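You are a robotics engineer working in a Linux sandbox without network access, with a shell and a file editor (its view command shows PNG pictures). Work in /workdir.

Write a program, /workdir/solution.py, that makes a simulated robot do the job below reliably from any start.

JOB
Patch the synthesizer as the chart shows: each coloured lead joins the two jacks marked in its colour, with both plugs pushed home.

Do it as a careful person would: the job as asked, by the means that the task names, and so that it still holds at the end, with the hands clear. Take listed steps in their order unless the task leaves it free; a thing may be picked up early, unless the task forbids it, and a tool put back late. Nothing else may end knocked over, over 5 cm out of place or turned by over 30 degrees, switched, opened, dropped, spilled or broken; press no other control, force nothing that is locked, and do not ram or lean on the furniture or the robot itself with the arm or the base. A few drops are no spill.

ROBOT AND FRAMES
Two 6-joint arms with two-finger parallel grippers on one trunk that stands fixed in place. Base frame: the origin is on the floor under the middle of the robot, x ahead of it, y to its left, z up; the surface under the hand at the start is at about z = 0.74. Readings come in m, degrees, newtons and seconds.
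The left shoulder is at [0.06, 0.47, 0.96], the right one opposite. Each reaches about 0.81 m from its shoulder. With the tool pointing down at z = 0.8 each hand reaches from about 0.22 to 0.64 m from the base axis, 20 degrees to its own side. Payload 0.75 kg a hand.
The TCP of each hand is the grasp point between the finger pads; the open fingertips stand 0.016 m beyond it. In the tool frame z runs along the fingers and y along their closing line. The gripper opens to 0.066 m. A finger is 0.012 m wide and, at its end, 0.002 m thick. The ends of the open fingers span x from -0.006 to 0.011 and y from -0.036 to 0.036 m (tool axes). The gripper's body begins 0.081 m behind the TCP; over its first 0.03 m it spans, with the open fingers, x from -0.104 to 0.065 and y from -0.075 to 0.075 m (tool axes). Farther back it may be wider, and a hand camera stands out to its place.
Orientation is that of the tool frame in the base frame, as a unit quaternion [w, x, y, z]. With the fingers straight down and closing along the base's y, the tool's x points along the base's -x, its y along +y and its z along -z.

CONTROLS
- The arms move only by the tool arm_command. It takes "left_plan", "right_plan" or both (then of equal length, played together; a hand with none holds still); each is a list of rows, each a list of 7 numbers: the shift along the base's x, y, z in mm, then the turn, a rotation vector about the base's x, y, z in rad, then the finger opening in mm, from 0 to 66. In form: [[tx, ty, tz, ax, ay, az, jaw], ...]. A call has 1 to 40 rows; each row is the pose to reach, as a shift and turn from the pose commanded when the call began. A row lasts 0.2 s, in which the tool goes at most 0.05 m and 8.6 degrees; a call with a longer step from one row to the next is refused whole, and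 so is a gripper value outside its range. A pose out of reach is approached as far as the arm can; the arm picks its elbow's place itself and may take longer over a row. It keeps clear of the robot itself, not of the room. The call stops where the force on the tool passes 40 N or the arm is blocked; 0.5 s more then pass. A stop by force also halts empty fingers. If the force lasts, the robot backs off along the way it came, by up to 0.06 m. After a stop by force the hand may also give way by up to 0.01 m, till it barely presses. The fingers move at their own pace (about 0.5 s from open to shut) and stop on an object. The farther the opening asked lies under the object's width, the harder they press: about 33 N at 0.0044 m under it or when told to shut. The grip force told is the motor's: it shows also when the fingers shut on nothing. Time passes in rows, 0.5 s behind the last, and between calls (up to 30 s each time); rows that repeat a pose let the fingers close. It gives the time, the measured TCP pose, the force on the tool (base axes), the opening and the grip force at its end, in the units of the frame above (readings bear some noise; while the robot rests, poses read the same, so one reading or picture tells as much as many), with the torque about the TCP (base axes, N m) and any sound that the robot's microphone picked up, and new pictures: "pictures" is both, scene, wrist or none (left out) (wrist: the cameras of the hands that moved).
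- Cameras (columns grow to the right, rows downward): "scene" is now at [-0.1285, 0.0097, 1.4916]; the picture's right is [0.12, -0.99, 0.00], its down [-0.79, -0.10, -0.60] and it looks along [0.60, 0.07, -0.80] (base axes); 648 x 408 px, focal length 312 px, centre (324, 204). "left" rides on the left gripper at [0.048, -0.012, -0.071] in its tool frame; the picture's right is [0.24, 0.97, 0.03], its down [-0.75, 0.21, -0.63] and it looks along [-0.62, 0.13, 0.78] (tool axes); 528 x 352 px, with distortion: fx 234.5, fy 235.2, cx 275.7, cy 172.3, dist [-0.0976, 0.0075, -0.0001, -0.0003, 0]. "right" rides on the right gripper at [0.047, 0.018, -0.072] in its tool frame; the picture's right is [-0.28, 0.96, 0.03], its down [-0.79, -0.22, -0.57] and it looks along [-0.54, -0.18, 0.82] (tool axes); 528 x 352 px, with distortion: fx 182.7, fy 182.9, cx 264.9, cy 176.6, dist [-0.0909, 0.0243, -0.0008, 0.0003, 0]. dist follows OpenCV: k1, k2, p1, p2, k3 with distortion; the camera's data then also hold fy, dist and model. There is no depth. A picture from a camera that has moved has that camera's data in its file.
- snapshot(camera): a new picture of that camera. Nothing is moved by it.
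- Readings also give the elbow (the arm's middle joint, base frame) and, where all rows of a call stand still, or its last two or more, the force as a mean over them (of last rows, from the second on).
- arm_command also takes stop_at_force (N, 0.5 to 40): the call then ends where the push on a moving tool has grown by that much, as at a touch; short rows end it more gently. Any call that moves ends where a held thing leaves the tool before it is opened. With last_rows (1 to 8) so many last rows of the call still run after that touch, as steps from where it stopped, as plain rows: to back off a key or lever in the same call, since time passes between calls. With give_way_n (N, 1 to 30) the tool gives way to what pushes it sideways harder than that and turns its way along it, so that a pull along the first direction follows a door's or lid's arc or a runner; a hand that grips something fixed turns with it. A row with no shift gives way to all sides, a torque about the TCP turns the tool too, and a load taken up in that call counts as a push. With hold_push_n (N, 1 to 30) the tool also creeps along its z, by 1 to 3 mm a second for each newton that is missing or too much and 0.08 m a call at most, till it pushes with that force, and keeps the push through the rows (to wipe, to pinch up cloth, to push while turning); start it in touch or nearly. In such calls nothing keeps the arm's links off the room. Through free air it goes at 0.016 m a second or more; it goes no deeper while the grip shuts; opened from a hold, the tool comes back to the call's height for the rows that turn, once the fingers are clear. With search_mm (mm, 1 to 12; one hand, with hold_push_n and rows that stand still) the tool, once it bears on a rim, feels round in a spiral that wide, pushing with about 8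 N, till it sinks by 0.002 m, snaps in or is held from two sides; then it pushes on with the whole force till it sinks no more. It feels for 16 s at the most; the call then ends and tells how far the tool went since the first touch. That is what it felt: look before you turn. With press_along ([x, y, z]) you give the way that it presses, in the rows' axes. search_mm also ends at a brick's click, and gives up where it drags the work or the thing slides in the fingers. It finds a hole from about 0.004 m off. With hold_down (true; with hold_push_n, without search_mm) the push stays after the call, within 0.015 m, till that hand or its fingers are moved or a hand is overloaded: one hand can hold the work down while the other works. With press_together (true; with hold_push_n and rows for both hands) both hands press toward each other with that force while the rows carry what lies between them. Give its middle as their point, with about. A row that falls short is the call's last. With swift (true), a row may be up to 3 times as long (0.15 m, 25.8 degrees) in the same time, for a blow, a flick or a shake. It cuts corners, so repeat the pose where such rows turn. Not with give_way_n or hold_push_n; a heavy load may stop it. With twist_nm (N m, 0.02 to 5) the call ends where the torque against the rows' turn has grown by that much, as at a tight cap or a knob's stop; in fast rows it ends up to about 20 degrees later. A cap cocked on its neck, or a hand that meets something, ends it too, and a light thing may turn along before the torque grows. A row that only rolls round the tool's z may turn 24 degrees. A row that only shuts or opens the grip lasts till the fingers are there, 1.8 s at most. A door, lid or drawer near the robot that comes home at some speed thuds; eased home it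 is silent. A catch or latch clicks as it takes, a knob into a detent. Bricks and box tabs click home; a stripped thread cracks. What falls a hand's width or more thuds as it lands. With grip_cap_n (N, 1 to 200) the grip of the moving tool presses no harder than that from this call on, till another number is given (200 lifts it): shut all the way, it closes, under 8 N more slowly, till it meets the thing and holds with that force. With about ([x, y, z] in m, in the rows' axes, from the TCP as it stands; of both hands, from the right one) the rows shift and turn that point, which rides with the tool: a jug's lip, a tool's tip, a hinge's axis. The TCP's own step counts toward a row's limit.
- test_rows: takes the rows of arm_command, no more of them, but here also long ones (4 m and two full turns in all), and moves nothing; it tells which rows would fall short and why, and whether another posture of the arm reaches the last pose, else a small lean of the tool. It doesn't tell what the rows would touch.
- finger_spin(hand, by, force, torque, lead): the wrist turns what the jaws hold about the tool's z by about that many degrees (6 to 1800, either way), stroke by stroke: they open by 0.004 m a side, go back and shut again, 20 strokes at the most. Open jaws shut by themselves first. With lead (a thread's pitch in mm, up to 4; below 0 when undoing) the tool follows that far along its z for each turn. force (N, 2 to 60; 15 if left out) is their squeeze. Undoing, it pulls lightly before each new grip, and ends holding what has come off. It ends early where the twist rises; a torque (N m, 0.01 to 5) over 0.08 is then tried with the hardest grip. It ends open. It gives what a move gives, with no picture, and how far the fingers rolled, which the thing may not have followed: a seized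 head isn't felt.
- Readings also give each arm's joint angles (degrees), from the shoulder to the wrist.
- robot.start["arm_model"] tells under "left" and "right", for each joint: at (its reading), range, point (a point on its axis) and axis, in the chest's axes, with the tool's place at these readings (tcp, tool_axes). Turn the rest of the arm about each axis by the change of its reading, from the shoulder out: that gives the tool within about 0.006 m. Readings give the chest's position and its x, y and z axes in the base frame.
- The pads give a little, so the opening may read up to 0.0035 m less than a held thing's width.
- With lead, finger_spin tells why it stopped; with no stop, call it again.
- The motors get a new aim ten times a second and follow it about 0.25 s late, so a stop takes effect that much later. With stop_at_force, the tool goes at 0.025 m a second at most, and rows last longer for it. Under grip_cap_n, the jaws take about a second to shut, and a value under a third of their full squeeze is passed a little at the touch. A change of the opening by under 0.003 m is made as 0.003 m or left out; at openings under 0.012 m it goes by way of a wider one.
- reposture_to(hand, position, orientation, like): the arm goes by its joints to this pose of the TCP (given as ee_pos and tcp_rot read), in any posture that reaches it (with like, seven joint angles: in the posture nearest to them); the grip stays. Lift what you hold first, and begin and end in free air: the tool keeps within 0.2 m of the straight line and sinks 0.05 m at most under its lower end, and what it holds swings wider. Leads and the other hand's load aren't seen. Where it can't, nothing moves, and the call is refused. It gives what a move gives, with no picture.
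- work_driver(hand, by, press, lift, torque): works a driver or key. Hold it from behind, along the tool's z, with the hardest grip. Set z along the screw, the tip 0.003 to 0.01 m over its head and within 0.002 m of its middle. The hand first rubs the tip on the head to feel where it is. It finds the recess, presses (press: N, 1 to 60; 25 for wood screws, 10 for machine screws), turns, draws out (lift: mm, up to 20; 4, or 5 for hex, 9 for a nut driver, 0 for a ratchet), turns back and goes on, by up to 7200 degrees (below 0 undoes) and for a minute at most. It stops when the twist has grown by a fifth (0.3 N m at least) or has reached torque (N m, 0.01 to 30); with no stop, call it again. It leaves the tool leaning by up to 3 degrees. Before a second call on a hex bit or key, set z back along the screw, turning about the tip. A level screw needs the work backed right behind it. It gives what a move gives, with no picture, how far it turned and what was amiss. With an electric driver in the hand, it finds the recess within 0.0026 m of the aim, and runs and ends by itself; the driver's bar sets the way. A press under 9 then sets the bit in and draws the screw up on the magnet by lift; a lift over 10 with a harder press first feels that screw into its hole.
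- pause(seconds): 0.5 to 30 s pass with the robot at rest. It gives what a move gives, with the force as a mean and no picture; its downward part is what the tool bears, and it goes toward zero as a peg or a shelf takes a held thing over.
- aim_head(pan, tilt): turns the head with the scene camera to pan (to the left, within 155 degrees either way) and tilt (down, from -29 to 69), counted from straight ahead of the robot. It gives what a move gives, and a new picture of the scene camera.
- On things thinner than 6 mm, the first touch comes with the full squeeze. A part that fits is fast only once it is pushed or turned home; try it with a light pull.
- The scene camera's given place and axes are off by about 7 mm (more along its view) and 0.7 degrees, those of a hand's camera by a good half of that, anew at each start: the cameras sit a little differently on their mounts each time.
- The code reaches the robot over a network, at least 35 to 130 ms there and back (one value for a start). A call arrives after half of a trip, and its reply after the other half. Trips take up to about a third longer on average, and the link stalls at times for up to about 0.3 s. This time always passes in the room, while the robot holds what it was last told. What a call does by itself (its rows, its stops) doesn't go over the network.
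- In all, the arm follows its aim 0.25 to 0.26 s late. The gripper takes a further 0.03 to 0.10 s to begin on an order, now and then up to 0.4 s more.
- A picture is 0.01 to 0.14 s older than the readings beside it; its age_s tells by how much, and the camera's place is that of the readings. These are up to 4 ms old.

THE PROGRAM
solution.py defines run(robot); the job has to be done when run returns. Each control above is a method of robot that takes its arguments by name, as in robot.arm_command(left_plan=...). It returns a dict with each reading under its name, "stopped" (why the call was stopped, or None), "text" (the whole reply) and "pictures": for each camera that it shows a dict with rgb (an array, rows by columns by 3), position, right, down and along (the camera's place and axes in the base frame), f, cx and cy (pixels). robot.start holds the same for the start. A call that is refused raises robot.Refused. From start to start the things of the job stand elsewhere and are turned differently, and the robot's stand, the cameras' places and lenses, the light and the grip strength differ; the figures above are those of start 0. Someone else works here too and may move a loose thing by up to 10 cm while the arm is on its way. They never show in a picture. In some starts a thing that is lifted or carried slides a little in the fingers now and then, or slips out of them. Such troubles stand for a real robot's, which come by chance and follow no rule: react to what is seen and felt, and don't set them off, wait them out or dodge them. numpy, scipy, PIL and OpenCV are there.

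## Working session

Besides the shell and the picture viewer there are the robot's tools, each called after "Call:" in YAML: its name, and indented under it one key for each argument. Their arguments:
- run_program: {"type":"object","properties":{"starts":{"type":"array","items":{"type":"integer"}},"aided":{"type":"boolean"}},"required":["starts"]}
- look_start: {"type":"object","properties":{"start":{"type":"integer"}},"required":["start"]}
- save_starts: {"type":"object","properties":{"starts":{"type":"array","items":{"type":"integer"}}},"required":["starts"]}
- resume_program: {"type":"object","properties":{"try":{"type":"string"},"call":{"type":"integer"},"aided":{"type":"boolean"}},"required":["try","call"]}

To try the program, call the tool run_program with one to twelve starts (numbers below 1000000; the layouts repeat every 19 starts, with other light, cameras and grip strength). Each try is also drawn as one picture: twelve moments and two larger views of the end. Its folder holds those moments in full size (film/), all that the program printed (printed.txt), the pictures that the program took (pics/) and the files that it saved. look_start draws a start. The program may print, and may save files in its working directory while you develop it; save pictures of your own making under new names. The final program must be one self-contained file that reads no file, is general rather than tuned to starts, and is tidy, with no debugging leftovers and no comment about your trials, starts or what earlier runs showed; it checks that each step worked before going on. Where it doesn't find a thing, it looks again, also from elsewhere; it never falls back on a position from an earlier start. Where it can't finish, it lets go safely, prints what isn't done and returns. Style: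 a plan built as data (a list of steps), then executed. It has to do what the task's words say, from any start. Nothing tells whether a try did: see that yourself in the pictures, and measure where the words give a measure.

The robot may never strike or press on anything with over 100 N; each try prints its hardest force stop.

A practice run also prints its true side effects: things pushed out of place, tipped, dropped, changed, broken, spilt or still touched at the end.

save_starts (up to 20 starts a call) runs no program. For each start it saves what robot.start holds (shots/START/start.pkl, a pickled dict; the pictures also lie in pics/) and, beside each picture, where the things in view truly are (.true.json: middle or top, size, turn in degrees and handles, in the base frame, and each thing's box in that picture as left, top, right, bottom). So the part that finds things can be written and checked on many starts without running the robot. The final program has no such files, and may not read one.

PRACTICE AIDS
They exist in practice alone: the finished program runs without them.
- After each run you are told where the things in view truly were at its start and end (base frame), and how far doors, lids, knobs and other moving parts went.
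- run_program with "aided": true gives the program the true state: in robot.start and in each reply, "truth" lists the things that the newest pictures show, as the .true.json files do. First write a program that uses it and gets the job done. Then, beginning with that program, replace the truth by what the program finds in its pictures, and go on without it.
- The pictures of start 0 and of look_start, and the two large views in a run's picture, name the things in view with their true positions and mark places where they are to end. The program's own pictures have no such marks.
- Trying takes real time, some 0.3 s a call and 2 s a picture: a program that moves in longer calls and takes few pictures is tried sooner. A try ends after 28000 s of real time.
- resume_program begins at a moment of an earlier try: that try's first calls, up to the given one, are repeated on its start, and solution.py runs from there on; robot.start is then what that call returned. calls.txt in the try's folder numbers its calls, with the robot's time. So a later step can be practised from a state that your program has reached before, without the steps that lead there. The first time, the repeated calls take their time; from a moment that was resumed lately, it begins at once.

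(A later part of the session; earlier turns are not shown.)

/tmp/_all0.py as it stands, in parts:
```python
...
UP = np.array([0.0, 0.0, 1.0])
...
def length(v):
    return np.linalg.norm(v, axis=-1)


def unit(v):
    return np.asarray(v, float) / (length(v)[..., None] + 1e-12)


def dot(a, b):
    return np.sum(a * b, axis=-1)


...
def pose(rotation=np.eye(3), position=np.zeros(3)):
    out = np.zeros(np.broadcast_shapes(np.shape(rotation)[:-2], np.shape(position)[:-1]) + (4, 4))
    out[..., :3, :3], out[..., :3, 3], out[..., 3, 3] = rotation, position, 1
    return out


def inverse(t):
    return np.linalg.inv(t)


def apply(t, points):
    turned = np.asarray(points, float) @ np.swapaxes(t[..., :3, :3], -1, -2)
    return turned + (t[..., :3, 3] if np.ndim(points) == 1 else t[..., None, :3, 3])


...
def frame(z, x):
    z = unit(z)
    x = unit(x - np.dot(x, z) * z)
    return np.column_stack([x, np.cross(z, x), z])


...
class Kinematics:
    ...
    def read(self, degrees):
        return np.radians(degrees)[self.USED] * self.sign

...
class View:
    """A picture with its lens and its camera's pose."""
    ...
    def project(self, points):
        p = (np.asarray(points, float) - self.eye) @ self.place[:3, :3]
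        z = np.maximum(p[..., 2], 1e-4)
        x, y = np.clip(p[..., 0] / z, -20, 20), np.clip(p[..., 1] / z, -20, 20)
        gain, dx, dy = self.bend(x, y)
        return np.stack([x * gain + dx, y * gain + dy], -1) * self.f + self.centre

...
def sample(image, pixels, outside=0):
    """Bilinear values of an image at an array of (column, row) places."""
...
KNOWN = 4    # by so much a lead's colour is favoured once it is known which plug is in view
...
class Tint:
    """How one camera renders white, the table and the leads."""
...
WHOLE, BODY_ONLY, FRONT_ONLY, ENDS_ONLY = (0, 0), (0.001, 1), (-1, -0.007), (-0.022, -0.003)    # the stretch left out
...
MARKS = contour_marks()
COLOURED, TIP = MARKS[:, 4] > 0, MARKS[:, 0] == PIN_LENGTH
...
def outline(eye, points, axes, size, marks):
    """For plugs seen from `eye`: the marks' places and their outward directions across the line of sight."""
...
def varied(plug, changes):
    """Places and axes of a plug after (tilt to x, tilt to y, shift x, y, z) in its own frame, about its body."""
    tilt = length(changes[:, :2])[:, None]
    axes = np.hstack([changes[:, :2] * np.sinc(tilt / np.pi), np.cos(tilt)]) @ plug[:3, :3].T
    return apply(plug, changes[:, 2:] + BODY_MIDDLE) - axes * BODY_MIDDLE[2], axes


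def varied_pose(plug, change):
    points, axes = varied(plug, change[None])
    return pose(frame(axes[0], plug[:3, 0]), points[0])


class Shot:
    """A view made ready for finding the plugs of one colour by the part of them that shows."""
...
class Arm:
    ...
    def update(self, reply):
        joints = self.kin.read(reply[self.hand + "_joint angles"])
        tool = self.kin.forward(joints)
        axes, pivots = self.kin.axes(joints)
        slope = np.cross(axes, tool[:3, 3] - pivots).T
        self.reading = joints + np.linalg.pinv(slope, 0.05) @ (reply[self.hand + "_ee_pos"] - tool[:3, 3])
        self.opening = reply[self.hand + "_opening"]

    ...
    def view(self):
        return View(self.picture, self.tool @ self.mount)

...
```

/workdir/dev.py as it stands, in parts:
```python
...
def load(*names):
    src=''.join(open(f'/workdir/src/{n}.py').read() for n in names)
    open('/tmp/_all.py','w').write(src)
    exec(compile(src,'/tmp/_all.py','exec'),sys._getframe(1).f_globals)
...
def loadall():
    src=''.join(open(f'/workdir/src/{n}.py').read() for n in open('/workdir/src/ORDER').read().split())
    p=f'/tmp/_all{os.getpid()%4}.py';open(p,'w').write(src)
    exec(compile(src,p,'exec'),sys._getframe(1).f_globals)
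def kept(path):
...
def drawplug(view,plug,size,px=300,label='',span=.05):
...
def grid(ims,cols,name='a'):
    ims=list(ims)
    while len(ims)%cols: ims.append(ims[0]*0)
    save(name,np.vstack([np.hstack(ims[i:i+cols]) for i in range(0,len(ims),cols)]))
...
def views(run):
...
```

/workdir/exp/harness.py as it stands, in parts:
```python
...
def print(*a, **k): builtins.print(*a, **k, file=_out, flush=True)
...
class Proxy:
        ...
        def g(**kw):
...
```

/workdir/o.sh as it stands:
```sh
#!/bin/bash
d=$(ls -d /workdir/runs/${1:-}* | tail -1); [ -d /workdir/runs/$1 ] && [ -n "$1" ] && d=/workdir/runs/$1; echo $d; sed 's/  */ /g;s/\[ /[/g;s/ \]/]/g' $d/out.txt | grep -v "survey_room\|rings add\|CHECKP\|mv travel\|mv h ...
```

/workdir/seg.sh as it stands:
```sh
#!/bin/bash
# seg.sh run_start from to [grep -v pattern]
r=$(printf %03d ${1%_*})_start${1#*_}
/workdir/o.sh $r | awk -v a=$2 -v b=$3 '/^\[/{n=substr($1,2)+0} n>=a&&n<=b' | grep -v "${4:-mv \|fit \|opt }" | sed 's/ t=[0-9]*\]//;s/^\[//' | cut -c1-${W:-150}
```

View /workdir/v/a.png

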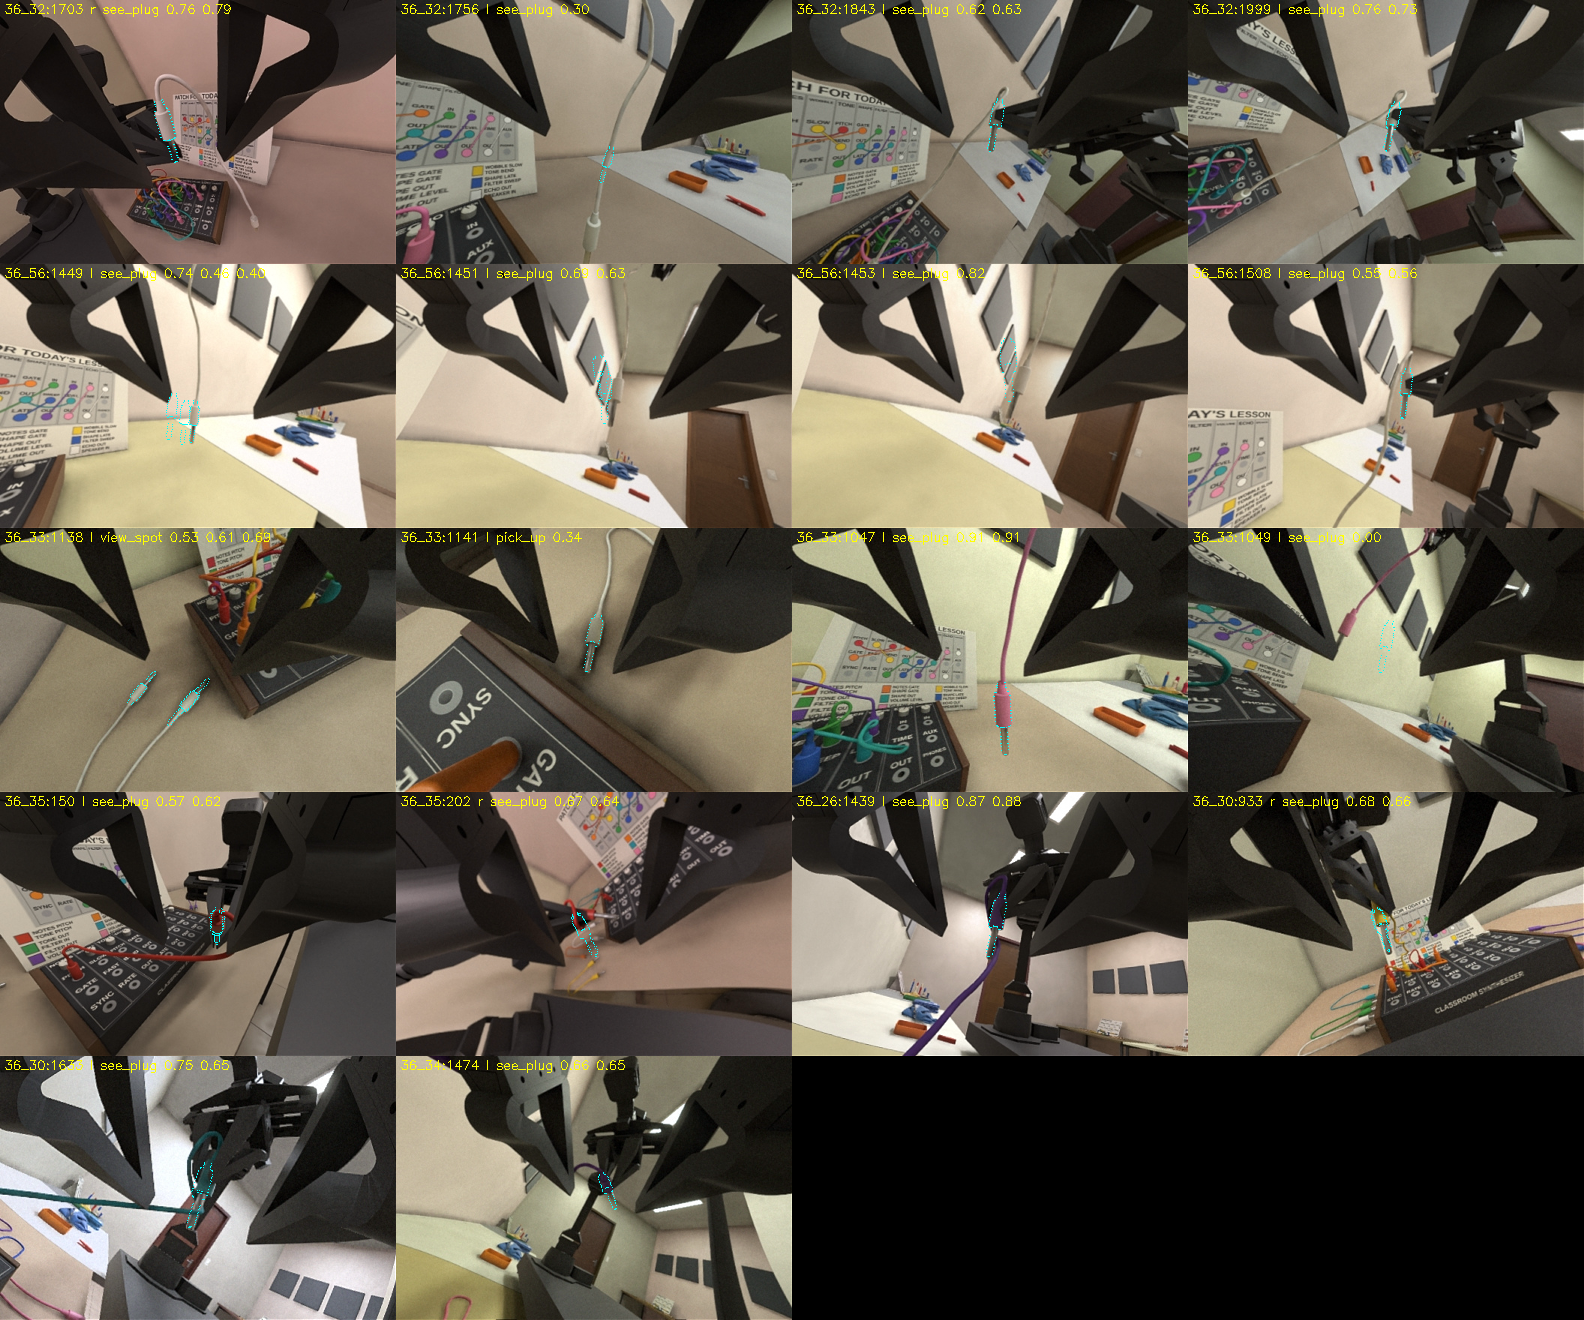

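```bash
cd /workdir && python vw.py 6 z 36_32:1705,1710,1845,2001,2006,2048,2145,1029,1171 36_56:1510,285 36_35:152,204 36_26:1441,1446 36_30:935,1635 36_34:1476 36_20:1168,1256,1371 36_36:2015; python -c "
import cv2;print(cv2.imread('/workdir/v/a.png').shape)"; cat dev.py | head -60
```

```text
(1024, 1536, 3)
import pickle,glob,os,sys
def load(*names):
    src=''.join(open(f'/workdir/src/{n}.py').read() for n in names)
    open('/tmp/_all.py','w').write(src)
    exec(compile(src,'/tmp/_all.py','exec'),sys._getframe(1).f_globals)
import numpy as np,cv2
from scipy.spatial.transform import Rotation
np.set_printoptions(precision=4,suppress=True,linewidth=200)
def toolof(r,h):
    w=list(r[h+'_tcp_rot']);T=np.eye(4);T[:3,:3]=Rotation.from_quat(w[1:]+w[:1]).as_matrix();T[:3,3]=r[h+'_ee_pos'];return T
def rundir(n): return glob.glob(f'/workdir/runs/{int(n):03d}_*')[0]
def log(n): return pickle.load(open(rundir(n)+'/log.pkl','rb'))
def save(name,rgb): cv2.imwrite('/workdir/v/'+name+'.png',np.ascontiguousarray(rgb[...,::-1]) if rgb.ndim==3 else rgb)
def logof(name): return pickle.load(open('/workdir/runs/'+name+'/log.pkl','rb'))
import zlib,io
def loadall():
    src=''.join(open(f'/workdir/src/{n}.py').read() for n in open('/workdir/src/ORDER').read().split())
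    p=f'/tmp/_all{os.getpid()%4}.py';open(p,'w').write(src)
    exec(compile(src,p,'exec'),sys._getframe(1).f_globals)
def kept(path):
    g=sys.modules['__main__'].__dict__
    class U(pickle.Unpickler):
        def persistent_load(self,p): return None if p=='robot' else g[p]
    if not path.startswith('/'): path='/workdir/runs/'+path
    o=U(io.BytesIO(zlib.decompress(open(path,'rb').read()))).load()
    if hasattr(o[0],'arms'):
        for t in [a.tint for a in o[0].arms]+[o[0].head_tint]: t.__dict__={**g['Tint']().__dict__,**t.__dict__}
    return o
rad=np.radians
def drawplug(view,plug,size,px=300,label='',span=.05):
    g=sys.modules['__main__'].__dict__
    P,_=g['outline'](view.eye,plug[None,:3,3],plug[None,:3,2],size,g['MARKS']);p=view.project(P[0])
    c=view.project(plug[:3,3]-.004*plug[:3,2]);half=max(np.abs(p-c).max()*1.35,20)
    k=px/2/half;sg=-1 if view.rgb.shape[0]==352 else 1
    M=np.array([[sg*k,0,px/2-sg*k*c[0]],[0,sg*k,px/2-sg*k*c[1]]])
    im=cv2.warpAffine(view.rgb,M,(px,px),flags=cv2.INTER_CUBIC)
    for q in p@M[:,:2].T+M[:,2]: cv2.circle(im,tuple(int(round(x*16)) for x in q),16,(0,255,255),-1,cv2.LINE_AA,4)
    cv2.putText(im,label,(3,12),0,.4,(255,255,0),1)
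    return im
def grid(ims,cols,name='a'):
    ims=list(ims)
    while len(ims)%cols: ims.append(ims[0]*0)
    save(name,np.vstack([np.hstack(ims[i:i+cols]) for i in range(0,len(ims),cols)]))
def oldrig(s):
    "a rig from the survey checkpoints of run 008, in the new form"
    g=sys.modules['__main__'].__dict__
    rig,sv=kept(f'008_start{s}/state_95.bin')[:2]
    rig.arms=[rig.arms['left'],rig.arms['right']];room=rig.room=g['Room'](sv.__dict__['panel'],sv.__dict__['size'])
    v=kept(f'008_start{s}/keep_73_scene.bin');rig.head_picture=v.picture;rig.head_error=np.linalg.inv(v.told)@v.place
    rig.head_tint=g['Tint']();rig.head_tint.learn(v,room.panel,room.size)
    room.chart,room.chart_size,_=g['find_chart'](v,rig.head_tint,room.table)
    for a,n in zip(rig.arms,('87_scanleft','92_scanright')):
        a.hold=a.held=None;a.tint=g['Tint']();a.tint.learn(kept(f'008_start{s}/keep_{n}.bin'),room.panel,room.size);a.reading=g['parked'](a)-a.offset
    return rig
PAIRS={'red': (0, 2), 'orange': (3, 8), 'yellow': (1, 10), 'green': (4, 18), 'teal': (11, 13), 'blue': (12, 19), 'purple': (5, 20), 'pink': (6, 21), 'white': (7, 22)}
def views(run):
    "({n: View}, entries, fits, rig) of a run"
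    g=sys.modules['__main__'].__dict__;run=str(run)
    d=rundir(run) if run.isdigit() else '/workdir/runs/%03d_start%s'%(int(run.split('_')[0]),run.split('_')[1])
    V,F=pickle.load(open(d+'/views.pkl','rb'))
```

View /workdir/v/a.png

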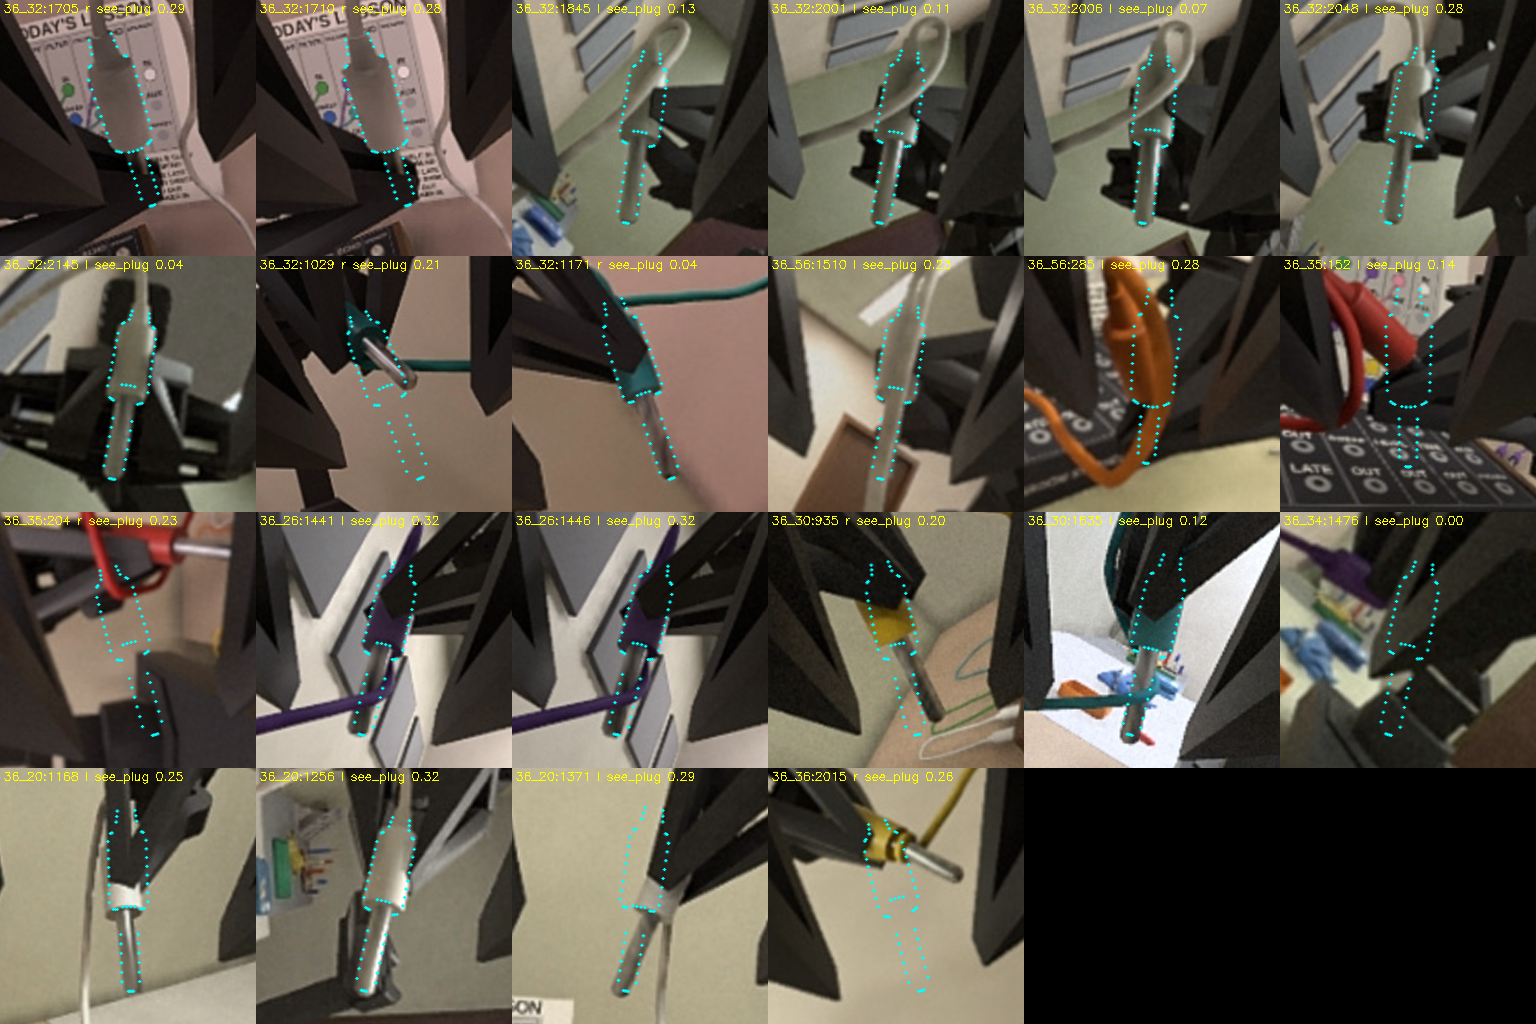

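```bash
cd /workdir && export W=190; ./seg.sh 36_33 102 106 "@\|rings"; echo; ./seg.sh 36_33 485 513 "@\|rings\|mv take_aim\|held\|standing"; echo; ./seg.sh 36_32 1553 1560 "@\|rings"; echo; ./seg.sh 36_56 1478 1481 "@\|rings" | head -14; echo; ./seg.sh 36_35 668 674 "@\|rings" | head -16
```

```text
102 fit see_held 0.82 d -2.4 0.1 1.4 tilt 0.0 0.5
102 held see_slant 6.9 -0.0 25.0 lat 0.5 slid 0.6 0.82
102 slant held 6.9 -0.0 25.0 phi 21.7 0.78
102 CATCH_OTHER_END left red
102 opt plan_catch 19.3 0.14 1.39 cpu 0.0
104 fit see_plug 0.79 d -14.1 -2.0 -4.6 tilt -0.4 1.6
104 opt plan_catch 80.9 -0.27 1.43 cpu 0.0
Trouble: no posture of the arms was found
104 RECOVER
104 CATCH_OTHER_END left red
104 opt plan_catch 19.5 -0.14 1.39 cpu 0.0
106 fit see_plug 0.82 d -13.4 5.1 -0.2 tilt -0.1 1.4
106 opt plan_catch 88.0 0.25 1.43 cpu 0.0
Trouble: no posture of the arms was found
106 RECOVER
106 CATCH_OTHER_END left red
106 opt plan_catch 19.5 0.14 1.39 cpu 0.0

485 fit see_plug 0.95 d -0.4 0.0 -0.1 tilt -1.1 0.6
485 swing 0.0 -0.4 -0.0 -0.1
486 mv take l 414 -189 914 e -0.2 0.3 1.6 F -5 12 4 o 37.9
487 grip l 0 2.8 F -6 12 4
487 PLUG_IN right green 4
487 opt plan_waiting 0.0 0.40 0.09 0.97 0.30 0.30 -1.30 cpu 0.1
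502 >> ['heard: snap']
505 grip r 23 22.8 F 4 6 -2
507 mv plug_in r 523 -4 847 e -0.7 -0.8 -5.0 F 2 1 -4 o 23.2
507 opt nearby 0.0 0.00 0.00 0.00 0.00 0.00 0.00 cpu 0.0
508 mv withdraw r 517 -12 872 e 0.0 -0.2 -1.6 F 11 11 -2 o 23.2
508 opt nearby 0.0 0.00 0.00 0.00 0.00 0.00 0.00 cpu 0.0
509 mv withdraw r 511 -20 896 e 0.9 -0.1 -1.9 F 8 8 -3 o 23.2
509 HAND_OVER left green
509 opt plan_meeting 0.0 0.39 0.04 0.99 -0.01 -0.00 -1.66 0.84 0.55 cpu 0.3
512 fit see_plug 0.90 d -0.4 -2.6 1.5 tilt -39.4 13.5
Trouble: the right arm cannot go straight there
512 RECOVER
512 HAND_OVER left green
512 opt plan_meeting 0.0 0.39 0.04 0.99 -0.01 -0.00 -1.66 0.84 0.55 cpu 0.3

1553 grip l 0 4.6 F -3 4 -0
1553 closed held -16.0 0.0 3.0 phi 71.9
1554 grip r 23.299999999999997 22.9 F 3 3 4
1556 HAND_OVER left pink
1556 opt plan_meeting 1.3 0.37 -0.15 1.18 0.01 0.16 -1.21 0.71 0.42 cpu 0.2
1559 fit see_plug 0.82 d 8.5 -1.2 -2.2 tilt 11.3 -4.0
Trouble: the right arm cannot go straight there
1559 RECOVER
1559 HAND_OVER left pink
1559 opt plan_meeting 1.3 0.37 -0.15 1.18 0.01 0.16 -1.21 0.71 0.42 cpu 0.3

1479 fit see_plug 0.66 d -0.6 -0.0 -0.3 tilt -0.5 -0.0
1479 swing 0.2 -0.4 -0.1 -0.2
1480 mv take l 434 -181 911 e 1.7 0.5 2.6 F -7 11 4 o 37.8
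1481 grip l 0 4.6 F -6 10 4
1481 closed held -15.1 -0.0 3.8 phi 77.0
1481 PLUG_IN right white 7
1481 opt plan_waiting 0.0 0.38 0.12 0.96 0.23 0.55 -1.24 cpu 0.1
Trouble: there is no clear way for the right arm
1481 RECOVER
1481 PLUG_IN right white 7
1481 opt plan_waiting 0.0 0.38 0.12 0.96 0.23 0.55 -1.24 cpu 0.1
Trouble: there is no clear way for the right arm
1481 RECOVER
1481 PLUG_IN right white 7

668 grip l 23 22.7 F -4 6 1
669 fit see_standing 0.88 d -0.3 0.3 2.5 tilt 0.0 0.0
670 mv plug_in l 408 185 836 e 0.1 1.2 -1.0 F -1 2 -6 o 22.7
670 opt nearby 0.0 0.00 0.00 0.00 0.00 0.00 0.00 cpu 0.0
671 mv withdraw l 406 192 862 e 0.8 1.2 -0.4 F 6 -5 -2 o 22.7
671 opt nearby 0.0 0.00 0.00 0.00 0.00 0.00 0.00 cpu 0.0
672 mv withdraw l 402 199 888 e 0.3 1.7 -1.6 F 0 1 -5 o 22.7
672 HAND_OVER right orange
672 opt plan_meeting 26.1 0.25 0.12 0.96 -0.00 0.01 1.27 -0.60 0.40 cpu 0.3
Trouble: there is no clear way for the right arm
672 RECOVER
672 opt nearby 0.0 0.00 0.00 0.00 0.00 0.00 0.00 cpu 0.0
673 mv withdraw l 398 204 916 e -0.6 0.1 0.4 F -1 0 -5 o 43.6
673 opt nearby 0.0 0.00 0.00 0.00 0.00 0.00 0.00 cpu 0.0
674 mv withdraw l 395 210 943 e 0.3 0.6 -0.4 F -0 -1 -6 o 43.6
674 HAND_OVER right orange
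```

```bash
cd /workdir && cat src/kin.py | sed -n 95,196p
```

```text
def leaning(azimuth, tilt):
    """Tool axes with the fingers `tilt` off straight down toward `azimuth`, camera underneath."""
    return about(Z, azimuth) @ about(Y, np.pi - tilt)


def sheet(xs, ys, z=0.0):
    return vector(xs[:, None], ys[None, :], z)


def box_gap(points, low, high):
    """Distance from points to a box; negative inside it."""
    out = np.maximum(np.subtract(low, points), np.subtract(points, high))
    return length(np.maximum(out, 0)) + np.minimum(out.max(axis=-1), 0)


def excess(value, limit, scale):
    """A cost that is nothing up to `limit` and 1 at `scale` beyond it."""
    return (np.maximum(value - limit, 0) / scale) ** 2


def minimise(cost, centres, spread, count=600, rounds=8):
    """The values near one of the centres that cost least, and their cost; `cost` takes many rows at once."""
    dice = np.random.default_rng(0)
    centres, spread = np.atleast_2d(centres), np.asarray(spread, float)
    trials = np.vstack([centres, centres[np.arange(count) % len(centres)] + dice.normal(size=(count, len(spread))) * spread])
    for shrink in np.geomspace(0.6, 0.05, rounds):
        best = trials[np.argsort(cost(trials))[:10]]
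        steps = dice.normal(size=(150, len(spread))) * (dice.random((150, len(spread))) < 0.6)
        trials = np.vstack([best, np.repeat(best, 15, axis=0) + steps * spread * shrink])
    costs = cost(trials)
    return trials[np.argmin(costs)], float(costs.min())


class Kinematics:
    """One arm as waist, shoulder, elbow and a z-y-z wrist; angles in radians, one set or many."""
    USED = [0, 1, 3, 4, 5, 6]

    def __init__(self, model, chest):
        point = apply(chest, np.array(model["point"])[self.USED])
        flip = np.sign(model["axis"][0][2])
        self.sign = np.array([flip, 1, 1, flip, 1, flip])
        self.range = np.sort(np.radians(model["range"])[self.USED] * self.sign[:, None])
        q = self.read(model["at"])
        self.shoulder = point[1]
        self.upper = (about(Z, q[0]) @ about(Y, q[1])).T @ (point[2] - point[1]) * [1, 0, 1]
        self.fore = length(point[4] - point[2])
        self.hand = length(apply(chest, model["tcp"]) - point[4])

    def read(self, degrees):
        return np.radians(degrees)[self.USED] * self.sign

    def chain(self, q):
        r = about(Z, q[..., 0]) @ about(Y, q[..., 1])
        elbow = self.shoulder + r @ self.upper
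        r = r @ about(Y, q[..., 2])
        wrist = elbow + r[..., 2] * self.fore
        r = r @ about(Z, q[..., 3]) @ about(Y, q[..., 4]) @ about(Z, q[..., 5])
        return elbow, wrist, pose(r, wrist + r[..., 2] * self.hand)

    def forward(self, q):
        return self.chain(q)[2]

    def solve(self, tool):
        """Joint angles, elbow up, for tool poses; beyond the arm's reach the elbow's angle leaves its range."""
        d = tool[..., :3, 3] - tool[..., :3, 2] * self.hand - self.shoulder
        a, b = length(self.upper), self.fore
        c = np.clip(length(d), abs(a - b) + 1e-3, a + b - 1e-6)
        crook = np.arctan2(self.upper[0], self.upper[2])
        lift = np.arctan2(length(d[..., :2]), d[..., 2]) - np.arccos((a * a + c * c - b * b) / (2 * a * c)) - crook
        elbow = np.pi - np.arccos((a * a + b * b - c * c) / (2 * a * b)) + crook - 3 * (length(d) - c)
        r = about(Y, -lift - elbow) @ about(Z, -bearing(d)) @ tool[..., :3, :3]
        return np.stack([bearing(d), lift, elbow, bearing(r[..., 2]), np.arccos(np.clip(r[..., 2, 2], -1, 1)),
                         np.arctan2(r[..., 2, 1], -r[..., 2, 0])], -1)

    def leeway(self, q):
        """How far each joint is from its ends, a stretched elbow and a straight wrist; negative if too near."""
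        low = np.maximum(self.range[:, 0] + 0.15, [-9, -9, 0.5, -9, 0.22, -9])
        return np.minimum(q - low, self.range[:, 1] - 0.15 - q)

    def strain(self, q):
        leeway = self.leeway(q)
        return np.sum(excess(-leeway, -0.3, 0.25) + excess(-leeway, -0.08, 0.015), axis=-1)

    def axes(self, q):
        elbow, wrist, tool = self.chain(q)
        waist = about(Z, q[0])
        forearm = waist @ about(Y, q[1] + q[2]) @ about(Z, q[3])
        return (np.array([UP, waist[:, 1], waist[:, 1], forearm[:, 2], forearm[:, 1], tool[:3, 2]]),
                np.array([self.shoulder, self.shoulder, elbow, wrist, wrist, wrist]))

    def torques(self, q, point, force):
        axes, pivots = self.axes(q)
        return dot(axes, np.cross(point - pivots, force))

    def weight(self, q):
        """Rough torques (N m) of the arm's own weight."""
        elbow, wrist, tool = self.chain(q)
        out = np.zeros(6)
        for newtons, point, joints in ((7.8, 0.3 * self.shoulder + 0.7 * elbow, 2), (7.2, 0.37 * elbow + 0.63 * wrist, 3),
                                       (6.5, apply(tool, [-0.01, 0, -0.1]), 6)):
            out[:joints] += self.torques(q, point, -UP * newtons)[:joints]
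        return out
```

```bash
cd /workdir && cp -r src src_036 && sed -n 60,80p dev.py && cat > op.py <<'E'
from dev import *; loadall(); import re
for d in sorted(glob.glob('/workdir/runs/%03d_start*'%int(sys.argv[1]))):
    rig=kept(sorted(glob.glob(d+'/state_*.bin'))[0])[0];o={'l':[],'r':[]};p={'l':[],'r':[]};cur=None;fits=[];big=[]
    for l in open(d+'/out.txt'):
        m=re.search(r'\] ([A-Z_]+) ',l)
        if m: cur=m[1];fits=[]
        m=re.search(r'fit see_plug .* d (\S+) (\S+) (\S+) tilt (\S+) (\S+)',l)
        if m: fits.append(np.array(m.groups(),float))
        m=re.search(r'\[(\d+).*grip (\w) 0 (\S+)',l)
        if m and cur=='HAND_OVER':
            v=float(m[3]);(o if v>7 else p)[m[2]].append(v)
            if len(fits)>1 and (length(fits[1][3:])>7 or length(fits[1][:3])>8): big.append('%s:%.1f(%.0f,%.0f)'%(m[1],v,length(fits[1][:3]),length(fits[1][3:])))
    print(d[-2:],'%.1f'%(rig.room.size*13.3),*['%s %s..%.1f..%.1f'%(h,sorted(o[h])[:3],np.median(o[h]),max(o[h])) for h in 'lr' if o[h]],'pin',sorted(p['l']+p['r'])[:3],big)
E
python op.py 36
```

```text
    V,F=pickle.load(open(d+'/views.pkl','rb'))
    class L(dict):
        def __missing__(s,n): e=V[n];s[n]=g['View']({**e['picture'],'rgb':cv2.imdecode(e['picture']['rgb'],1)},e['place']);return s[n]
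    rig=kept(sorted(glob.glob(d+'/state_*'),key=lambda p:int(p.split('_')[-1][:-4]))[0])[0];W=L()
    def shot(n,part=None,colour=None,favour=4):
        c=V[n]['cam'];return g['Shot'](W[n],rig.head_tint if c=='scene' else rig.arms[c=='right'].tint,colour or V[n]['colour'],rig.room.size,part or g['WHOLE'],favour)
    return shot,V,F,rig
20 14.1 l [12.5, 12.6, 12.6]..12.6..12.7 r [12.6, 12.6, 12.6]..12.6..12.7 pin [0.0, 2.5, 4.9] ['148:12.6(2,8)', '445:4.9(2,8)', '505:0.0(5,14)', '952:4.9(3,8)']
25 14.5 l [13.0, 13.2, 13.2]..13.2..13.2 r [13.0, 13.0, 13.0]..13.0..13.3 pin [5.1, 5.1, 5.1] ['302:13.0(4,11)', '419:13.2(4,9)', '729:5.1(3,13)', '1151:13.0(8,7)']
26 14.3 l [11.0, 12.5, 12.5]..12.8..12.8 r [12.8, 12.8, 12.8]..12.8..12.8 pin [0.0, 4.9, 4.9] ['161:12.8(3,8)', '282:11.0(11,10)', '741:0.0(6,16)', '750:12.5(2,11)', '1118:12.8(3,7)']
28 13.6 l [11.2, 12.1, 12.1]..12.2..12.2 r [12.1, 12.2, 12.2]..12.2..12.2 pin [4.7, 4.7, 4.7] ['527:11.2(4,14)', '816:4.7(2,8)', '878:12.2(5,13)', '1286:12.2(9,8)']
29 14.6 l [13.1, 13.1, 13.1]..13.1..13.3 r [13.1, 13.1, 13.1]..13.3..13.5 pin [5.2, 5.2, 5.2] []
30 14.7 l [12.2, 13.5, 13.5]..13.5..15.2 r [13.2, 13.2, 13.5]..13.5..13.9 pin [0.0, 5.3, 5.3] ['322:15.2(10,9)', '623:5.6(6,11)', '1264:13.5(4,8)', '2364:13.9(2,8)', '2416:13.5(9,2)']
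32 13.2 l [11.3, 11.6, 11.6]..11.6..11.9 r [11.6, 11.6, 11.6]..11.6..11.9 pin [4.6, 4.6, 4.6] ['363:11.9(4,7)', '413:11.6(5,11)', '592:4.6(2,7)', '677:4.6(1,8)', '740:11.9(3,8)', '809:11.9(6,8)', '859:11.3(3,12)', '1061:4.6(18,4)', '1072:11.9(3,12)', '1495:11.6(11,15)']
33 13.6 l [12.2, 12.2, 12.3]..12.3..12.3 r [12.0, 12.0, 12.0]..12.3..12.5 pin [4.8, 4.8, 4.8] ['407:12.3(4,13)']
34 13.0 l [11.6, 11.6, 11.6]..11.6..13.0 r [11.6, 11.6, 11.6]..11.6..11.6 pin [4.3, 4.3, 4.3] ['148:11.6(5,9)', '1115:11.6(6,12)', '1301:11.6(7,9)']
35 14.0 l [12.5, 12.5, 12.5]..12.5..12.5 r [12.5, 12.5, 12.5]..12.5..12.8 pin [2.9, 4.8, 4.8] ['367:4.8(2,9)', '1010:12.5(6,8)', '1355:4.8(2,7)']
36 13.8 l [12.5, 12.5, 12.5]..12.5..14.3 r [12.5, 12.5, 12.5]..12.5..12.6 pin [0.0, 0.0, 0.0] ['749:12.6(7,18)', '855:0.0(10,12)', '946:12.5(2,8)', '1861:5.6(2,7)', '1871:14.3(13,11)']
56 13.5 l [11.8, 12.0, 12.0]..12.2..12.3 r [12.0, 12.2, 12.3]..12.2..12.3 pin [0.0, 0.0, 0.0] ['157:12.2(6,12)', '228:12.2(7,8)', '278:0.0(9,14)', '292:12.3(7,15)', '382:0.0(5,12)', '592:12.2(3,8)', '650:4.6(1,8)', '1241:12.0(4,7)']
```

```bash
cd /workdir && cat > wb.py <<'E'
from dev import *; loadall()
# collect white fits with their pictures
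out=[]
for d in sorted(glob.glob('/workdir/runs/0[23]*_start*')):
    if not os.path.exists(d+'/views.pkl') or int(d.split('/')[-1][:3])<26: continue
    run='%d_%s'%(int(d.split('/')[-1][:3]),d.split('start')[1])
    try: shot,V,F,rig=views(run)
    except Exception as e: print(run,e);continue
    import re
    acts=[(int(m[1]),m[2]) for m in re.finditer(r'\[(\d+) t=\d+\] ([A-Z_]+) ',open(d+'/out.txt').read())]
    fs=[f for f in F if f['colour']=='white']
    for f in fs:
        a=[x for n,x in acts if n<f['n'][0]];f['act']=a[-1] if a else '';f['run']=run;f['size']=rig.room.size
        f['views']=[V[n] for n in f['n']];f['tint']=rig.arms[V[f['n'][0]]['cam']=='right'].tint.__dict__
    out+=fs
    if fs: print(run,len(fs),end='; ')
pickle.dump(out,open('/tmp/white.pkl','wb'))
print(Counter((f['act'],f['who']) for f in out))
E
python wb.py
```

```text
29_0 26; 29_2 49; 29_5 45; 29_8 20; 30_4 16; 31_3 list index out of range
33_3 list index out of range
36_20 158; 36_25 27; 36_26 25; 36_28 29; 36_29 26; 36_30 34; 36_32 212; 36_33 81; 36_34 26; 36_35 42; 36_36 25; 36_56 92; Counter({('PICK_UP', 'fit'): 328, ('CATCH_OTHER_END', 'see_plug'): 199, ('HAND_OVER', 'see_plug'): 123, ('PICK_UP', 'fitted'): 61, ('PICK_UP', 'pick_up'): 60, ('PLUG_IN', 'see_standing'): 38, ('PLUG_IN', 'see_held'): 36, ('HAND_OVER', 'see_slant'): 32, ('HAND_OVER', 'see_held'): 32, ('SHOW_PLUG', 'see_slant'): 12, ('SHOW_PLUG', 'see_held'): 12})
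```

```bash
cd /workdir && cat > wv.py <<'E'
from dev import *; loadall()
W=pickle.load(open('/tmp/white.pkl','rb'))
def vw(e): return View({**e['picture'],'rgb':cv2.imdecode(e['picture']['rgb'],1)},e['place'])
def tint(f): t=Tint();t.__dict__.update(f['tint']);return t
if __name__=='__main__':
    sel=[f for f in W if f['act']=='CATCH_OTHER_END' and f['spread'][0]>0.1 and f['run'] not in('36_20',)]
    print(len(sel))
    grid([drawplug(vw(f['views'][0]),f['plug'],f['size'],144,'%s:%d %.2f'%(f['run'],f['n'][0],f['scores'][0])) for f in sel],11)
E
python wv.py
```

```text
77
```

View /workdir/v/a.png

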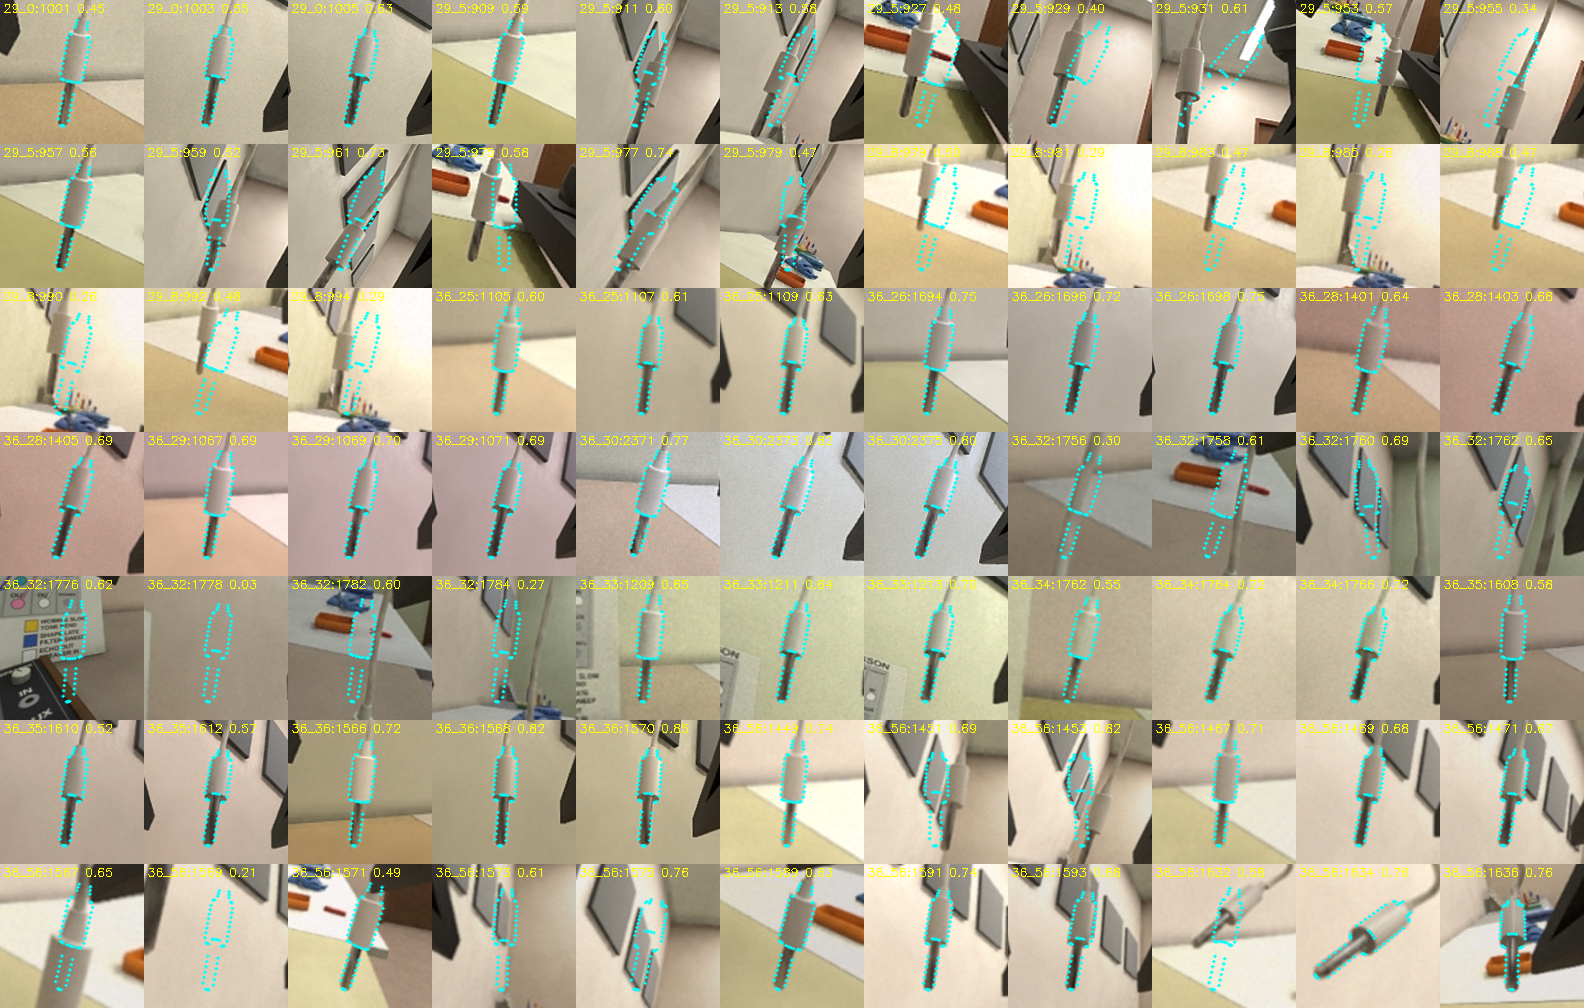

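```bash
cd /workdir && cat ed.py && cat > wt.py <<'E'
from wv import *
# truth for white catch pictures by a thorough edge-only search
def sharp(sh,points,axes):
    places,outward=outline(sh.view.eye,points,axes,sh.size,MARKS);px=sh.view.project(places)
    r,d=np.moveaxis(unit(sh.view.project(places+.001*outward)-px),-1,0)
    a=dot(sample(sh.grain,px),np.stack([r*r-d*d,2*r*d],-1))
    G=np.array([a[:,(COLOURED==c)&(MARKS[:,2]==0)&(MARKS[:,3]==s)].mean(1) for c in(0,1) for s in(1,-1)]+[a[:,TIP].mean(1),a[:,COLOURED&(MARKS[:,2]!=0)].mean(1)])
    return G
if __name__=='__main__':
  sel=[f for f in W if f['act']=='CATCH_OTHER_END' and f['spread'][0]>0.1];ims=[];T=[]
  for f in sel:
    sh=Shot(vw(f['views'][0]),tint(f),'white',f['size'],WHOLE,KNOWN);g=np.random.default_rng(1);sp=np.array([.2,.2,.025,.025,.02])
    ref=pose(frame(-UP,f['guess'][:3,0]),f['plug'][:3,3])
    def m(c): G=sharp(sh,*varied(ref,c));return G.mean(0)-.3*G.std(0)
    c=g.normal(size=(16000,5))*sp;v=m(c)
    for k,s in zip((200,100,60,30,20,10,5),np.geomspace(1,.2,7)):
        c=c[np.argsort(-v)[:k],None];mv=g.normal(size=(k,2000//k,5))*[.1,.1,.002,.002,.003]*s;mv[:,0]=0
        mv[:,1:,2:]+=unit(c[...,2:]-apply(inverse(ref),sh.view.eye))*g.normal(size=(k,2000//k-1,1))*.015*s
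        v=m((c+mv).reshape(-1,5)).reshape(k,-1);c,v=(c+mv)[np.arange(k),v.argmax(1)],v.max(1)
    p=varied_pose(ref,c[v.argmax()]);T.append((f,p,v.max()))
    ims.append(drawplug(sh.view,p,f['size'],112,'%d %.2f'%(len(ims),v.max())))
  grid(ims,14);pickle.dump(T,open('/tmp/wtruth.pkl','wb'))
E
time python wt.py
```

```text
def sub(p,a,b):
    p='/workdir/'+(p if '/' in p else 'src/'+p)+'.py';s=open(p).read();assert s.count(a)==1,(p,a,s.count(a));open(p,'w').write(s.replace(a,b))
def func(p,name,new):
    "replace a top-level def/class or a method by new text"
    import re
    p='/workdir/'+(p if '/' in p else 'src/'+p)+'.py';s=open(p).read()
    m=list(re.finditer(r'^( *)(def|class) '+name+r'\b',s,re.M));assert len(m)==1,(name,len(m));m=m[0]
    e=re.compile(r'\n+(?=\n {0,%d}\S)'%len(m.group(1))).search(s,m.end())
    end=e.start() if e else len(s.rstrip('\n'))
    open(p,'w').write(s[:m.start()]+new.strip('\n')+s[end:] if new else s[:m.start()].rstrip('\n')+s[end:])
real	0m47.812s
user	0m45.735s
sys	0m2.747s
```

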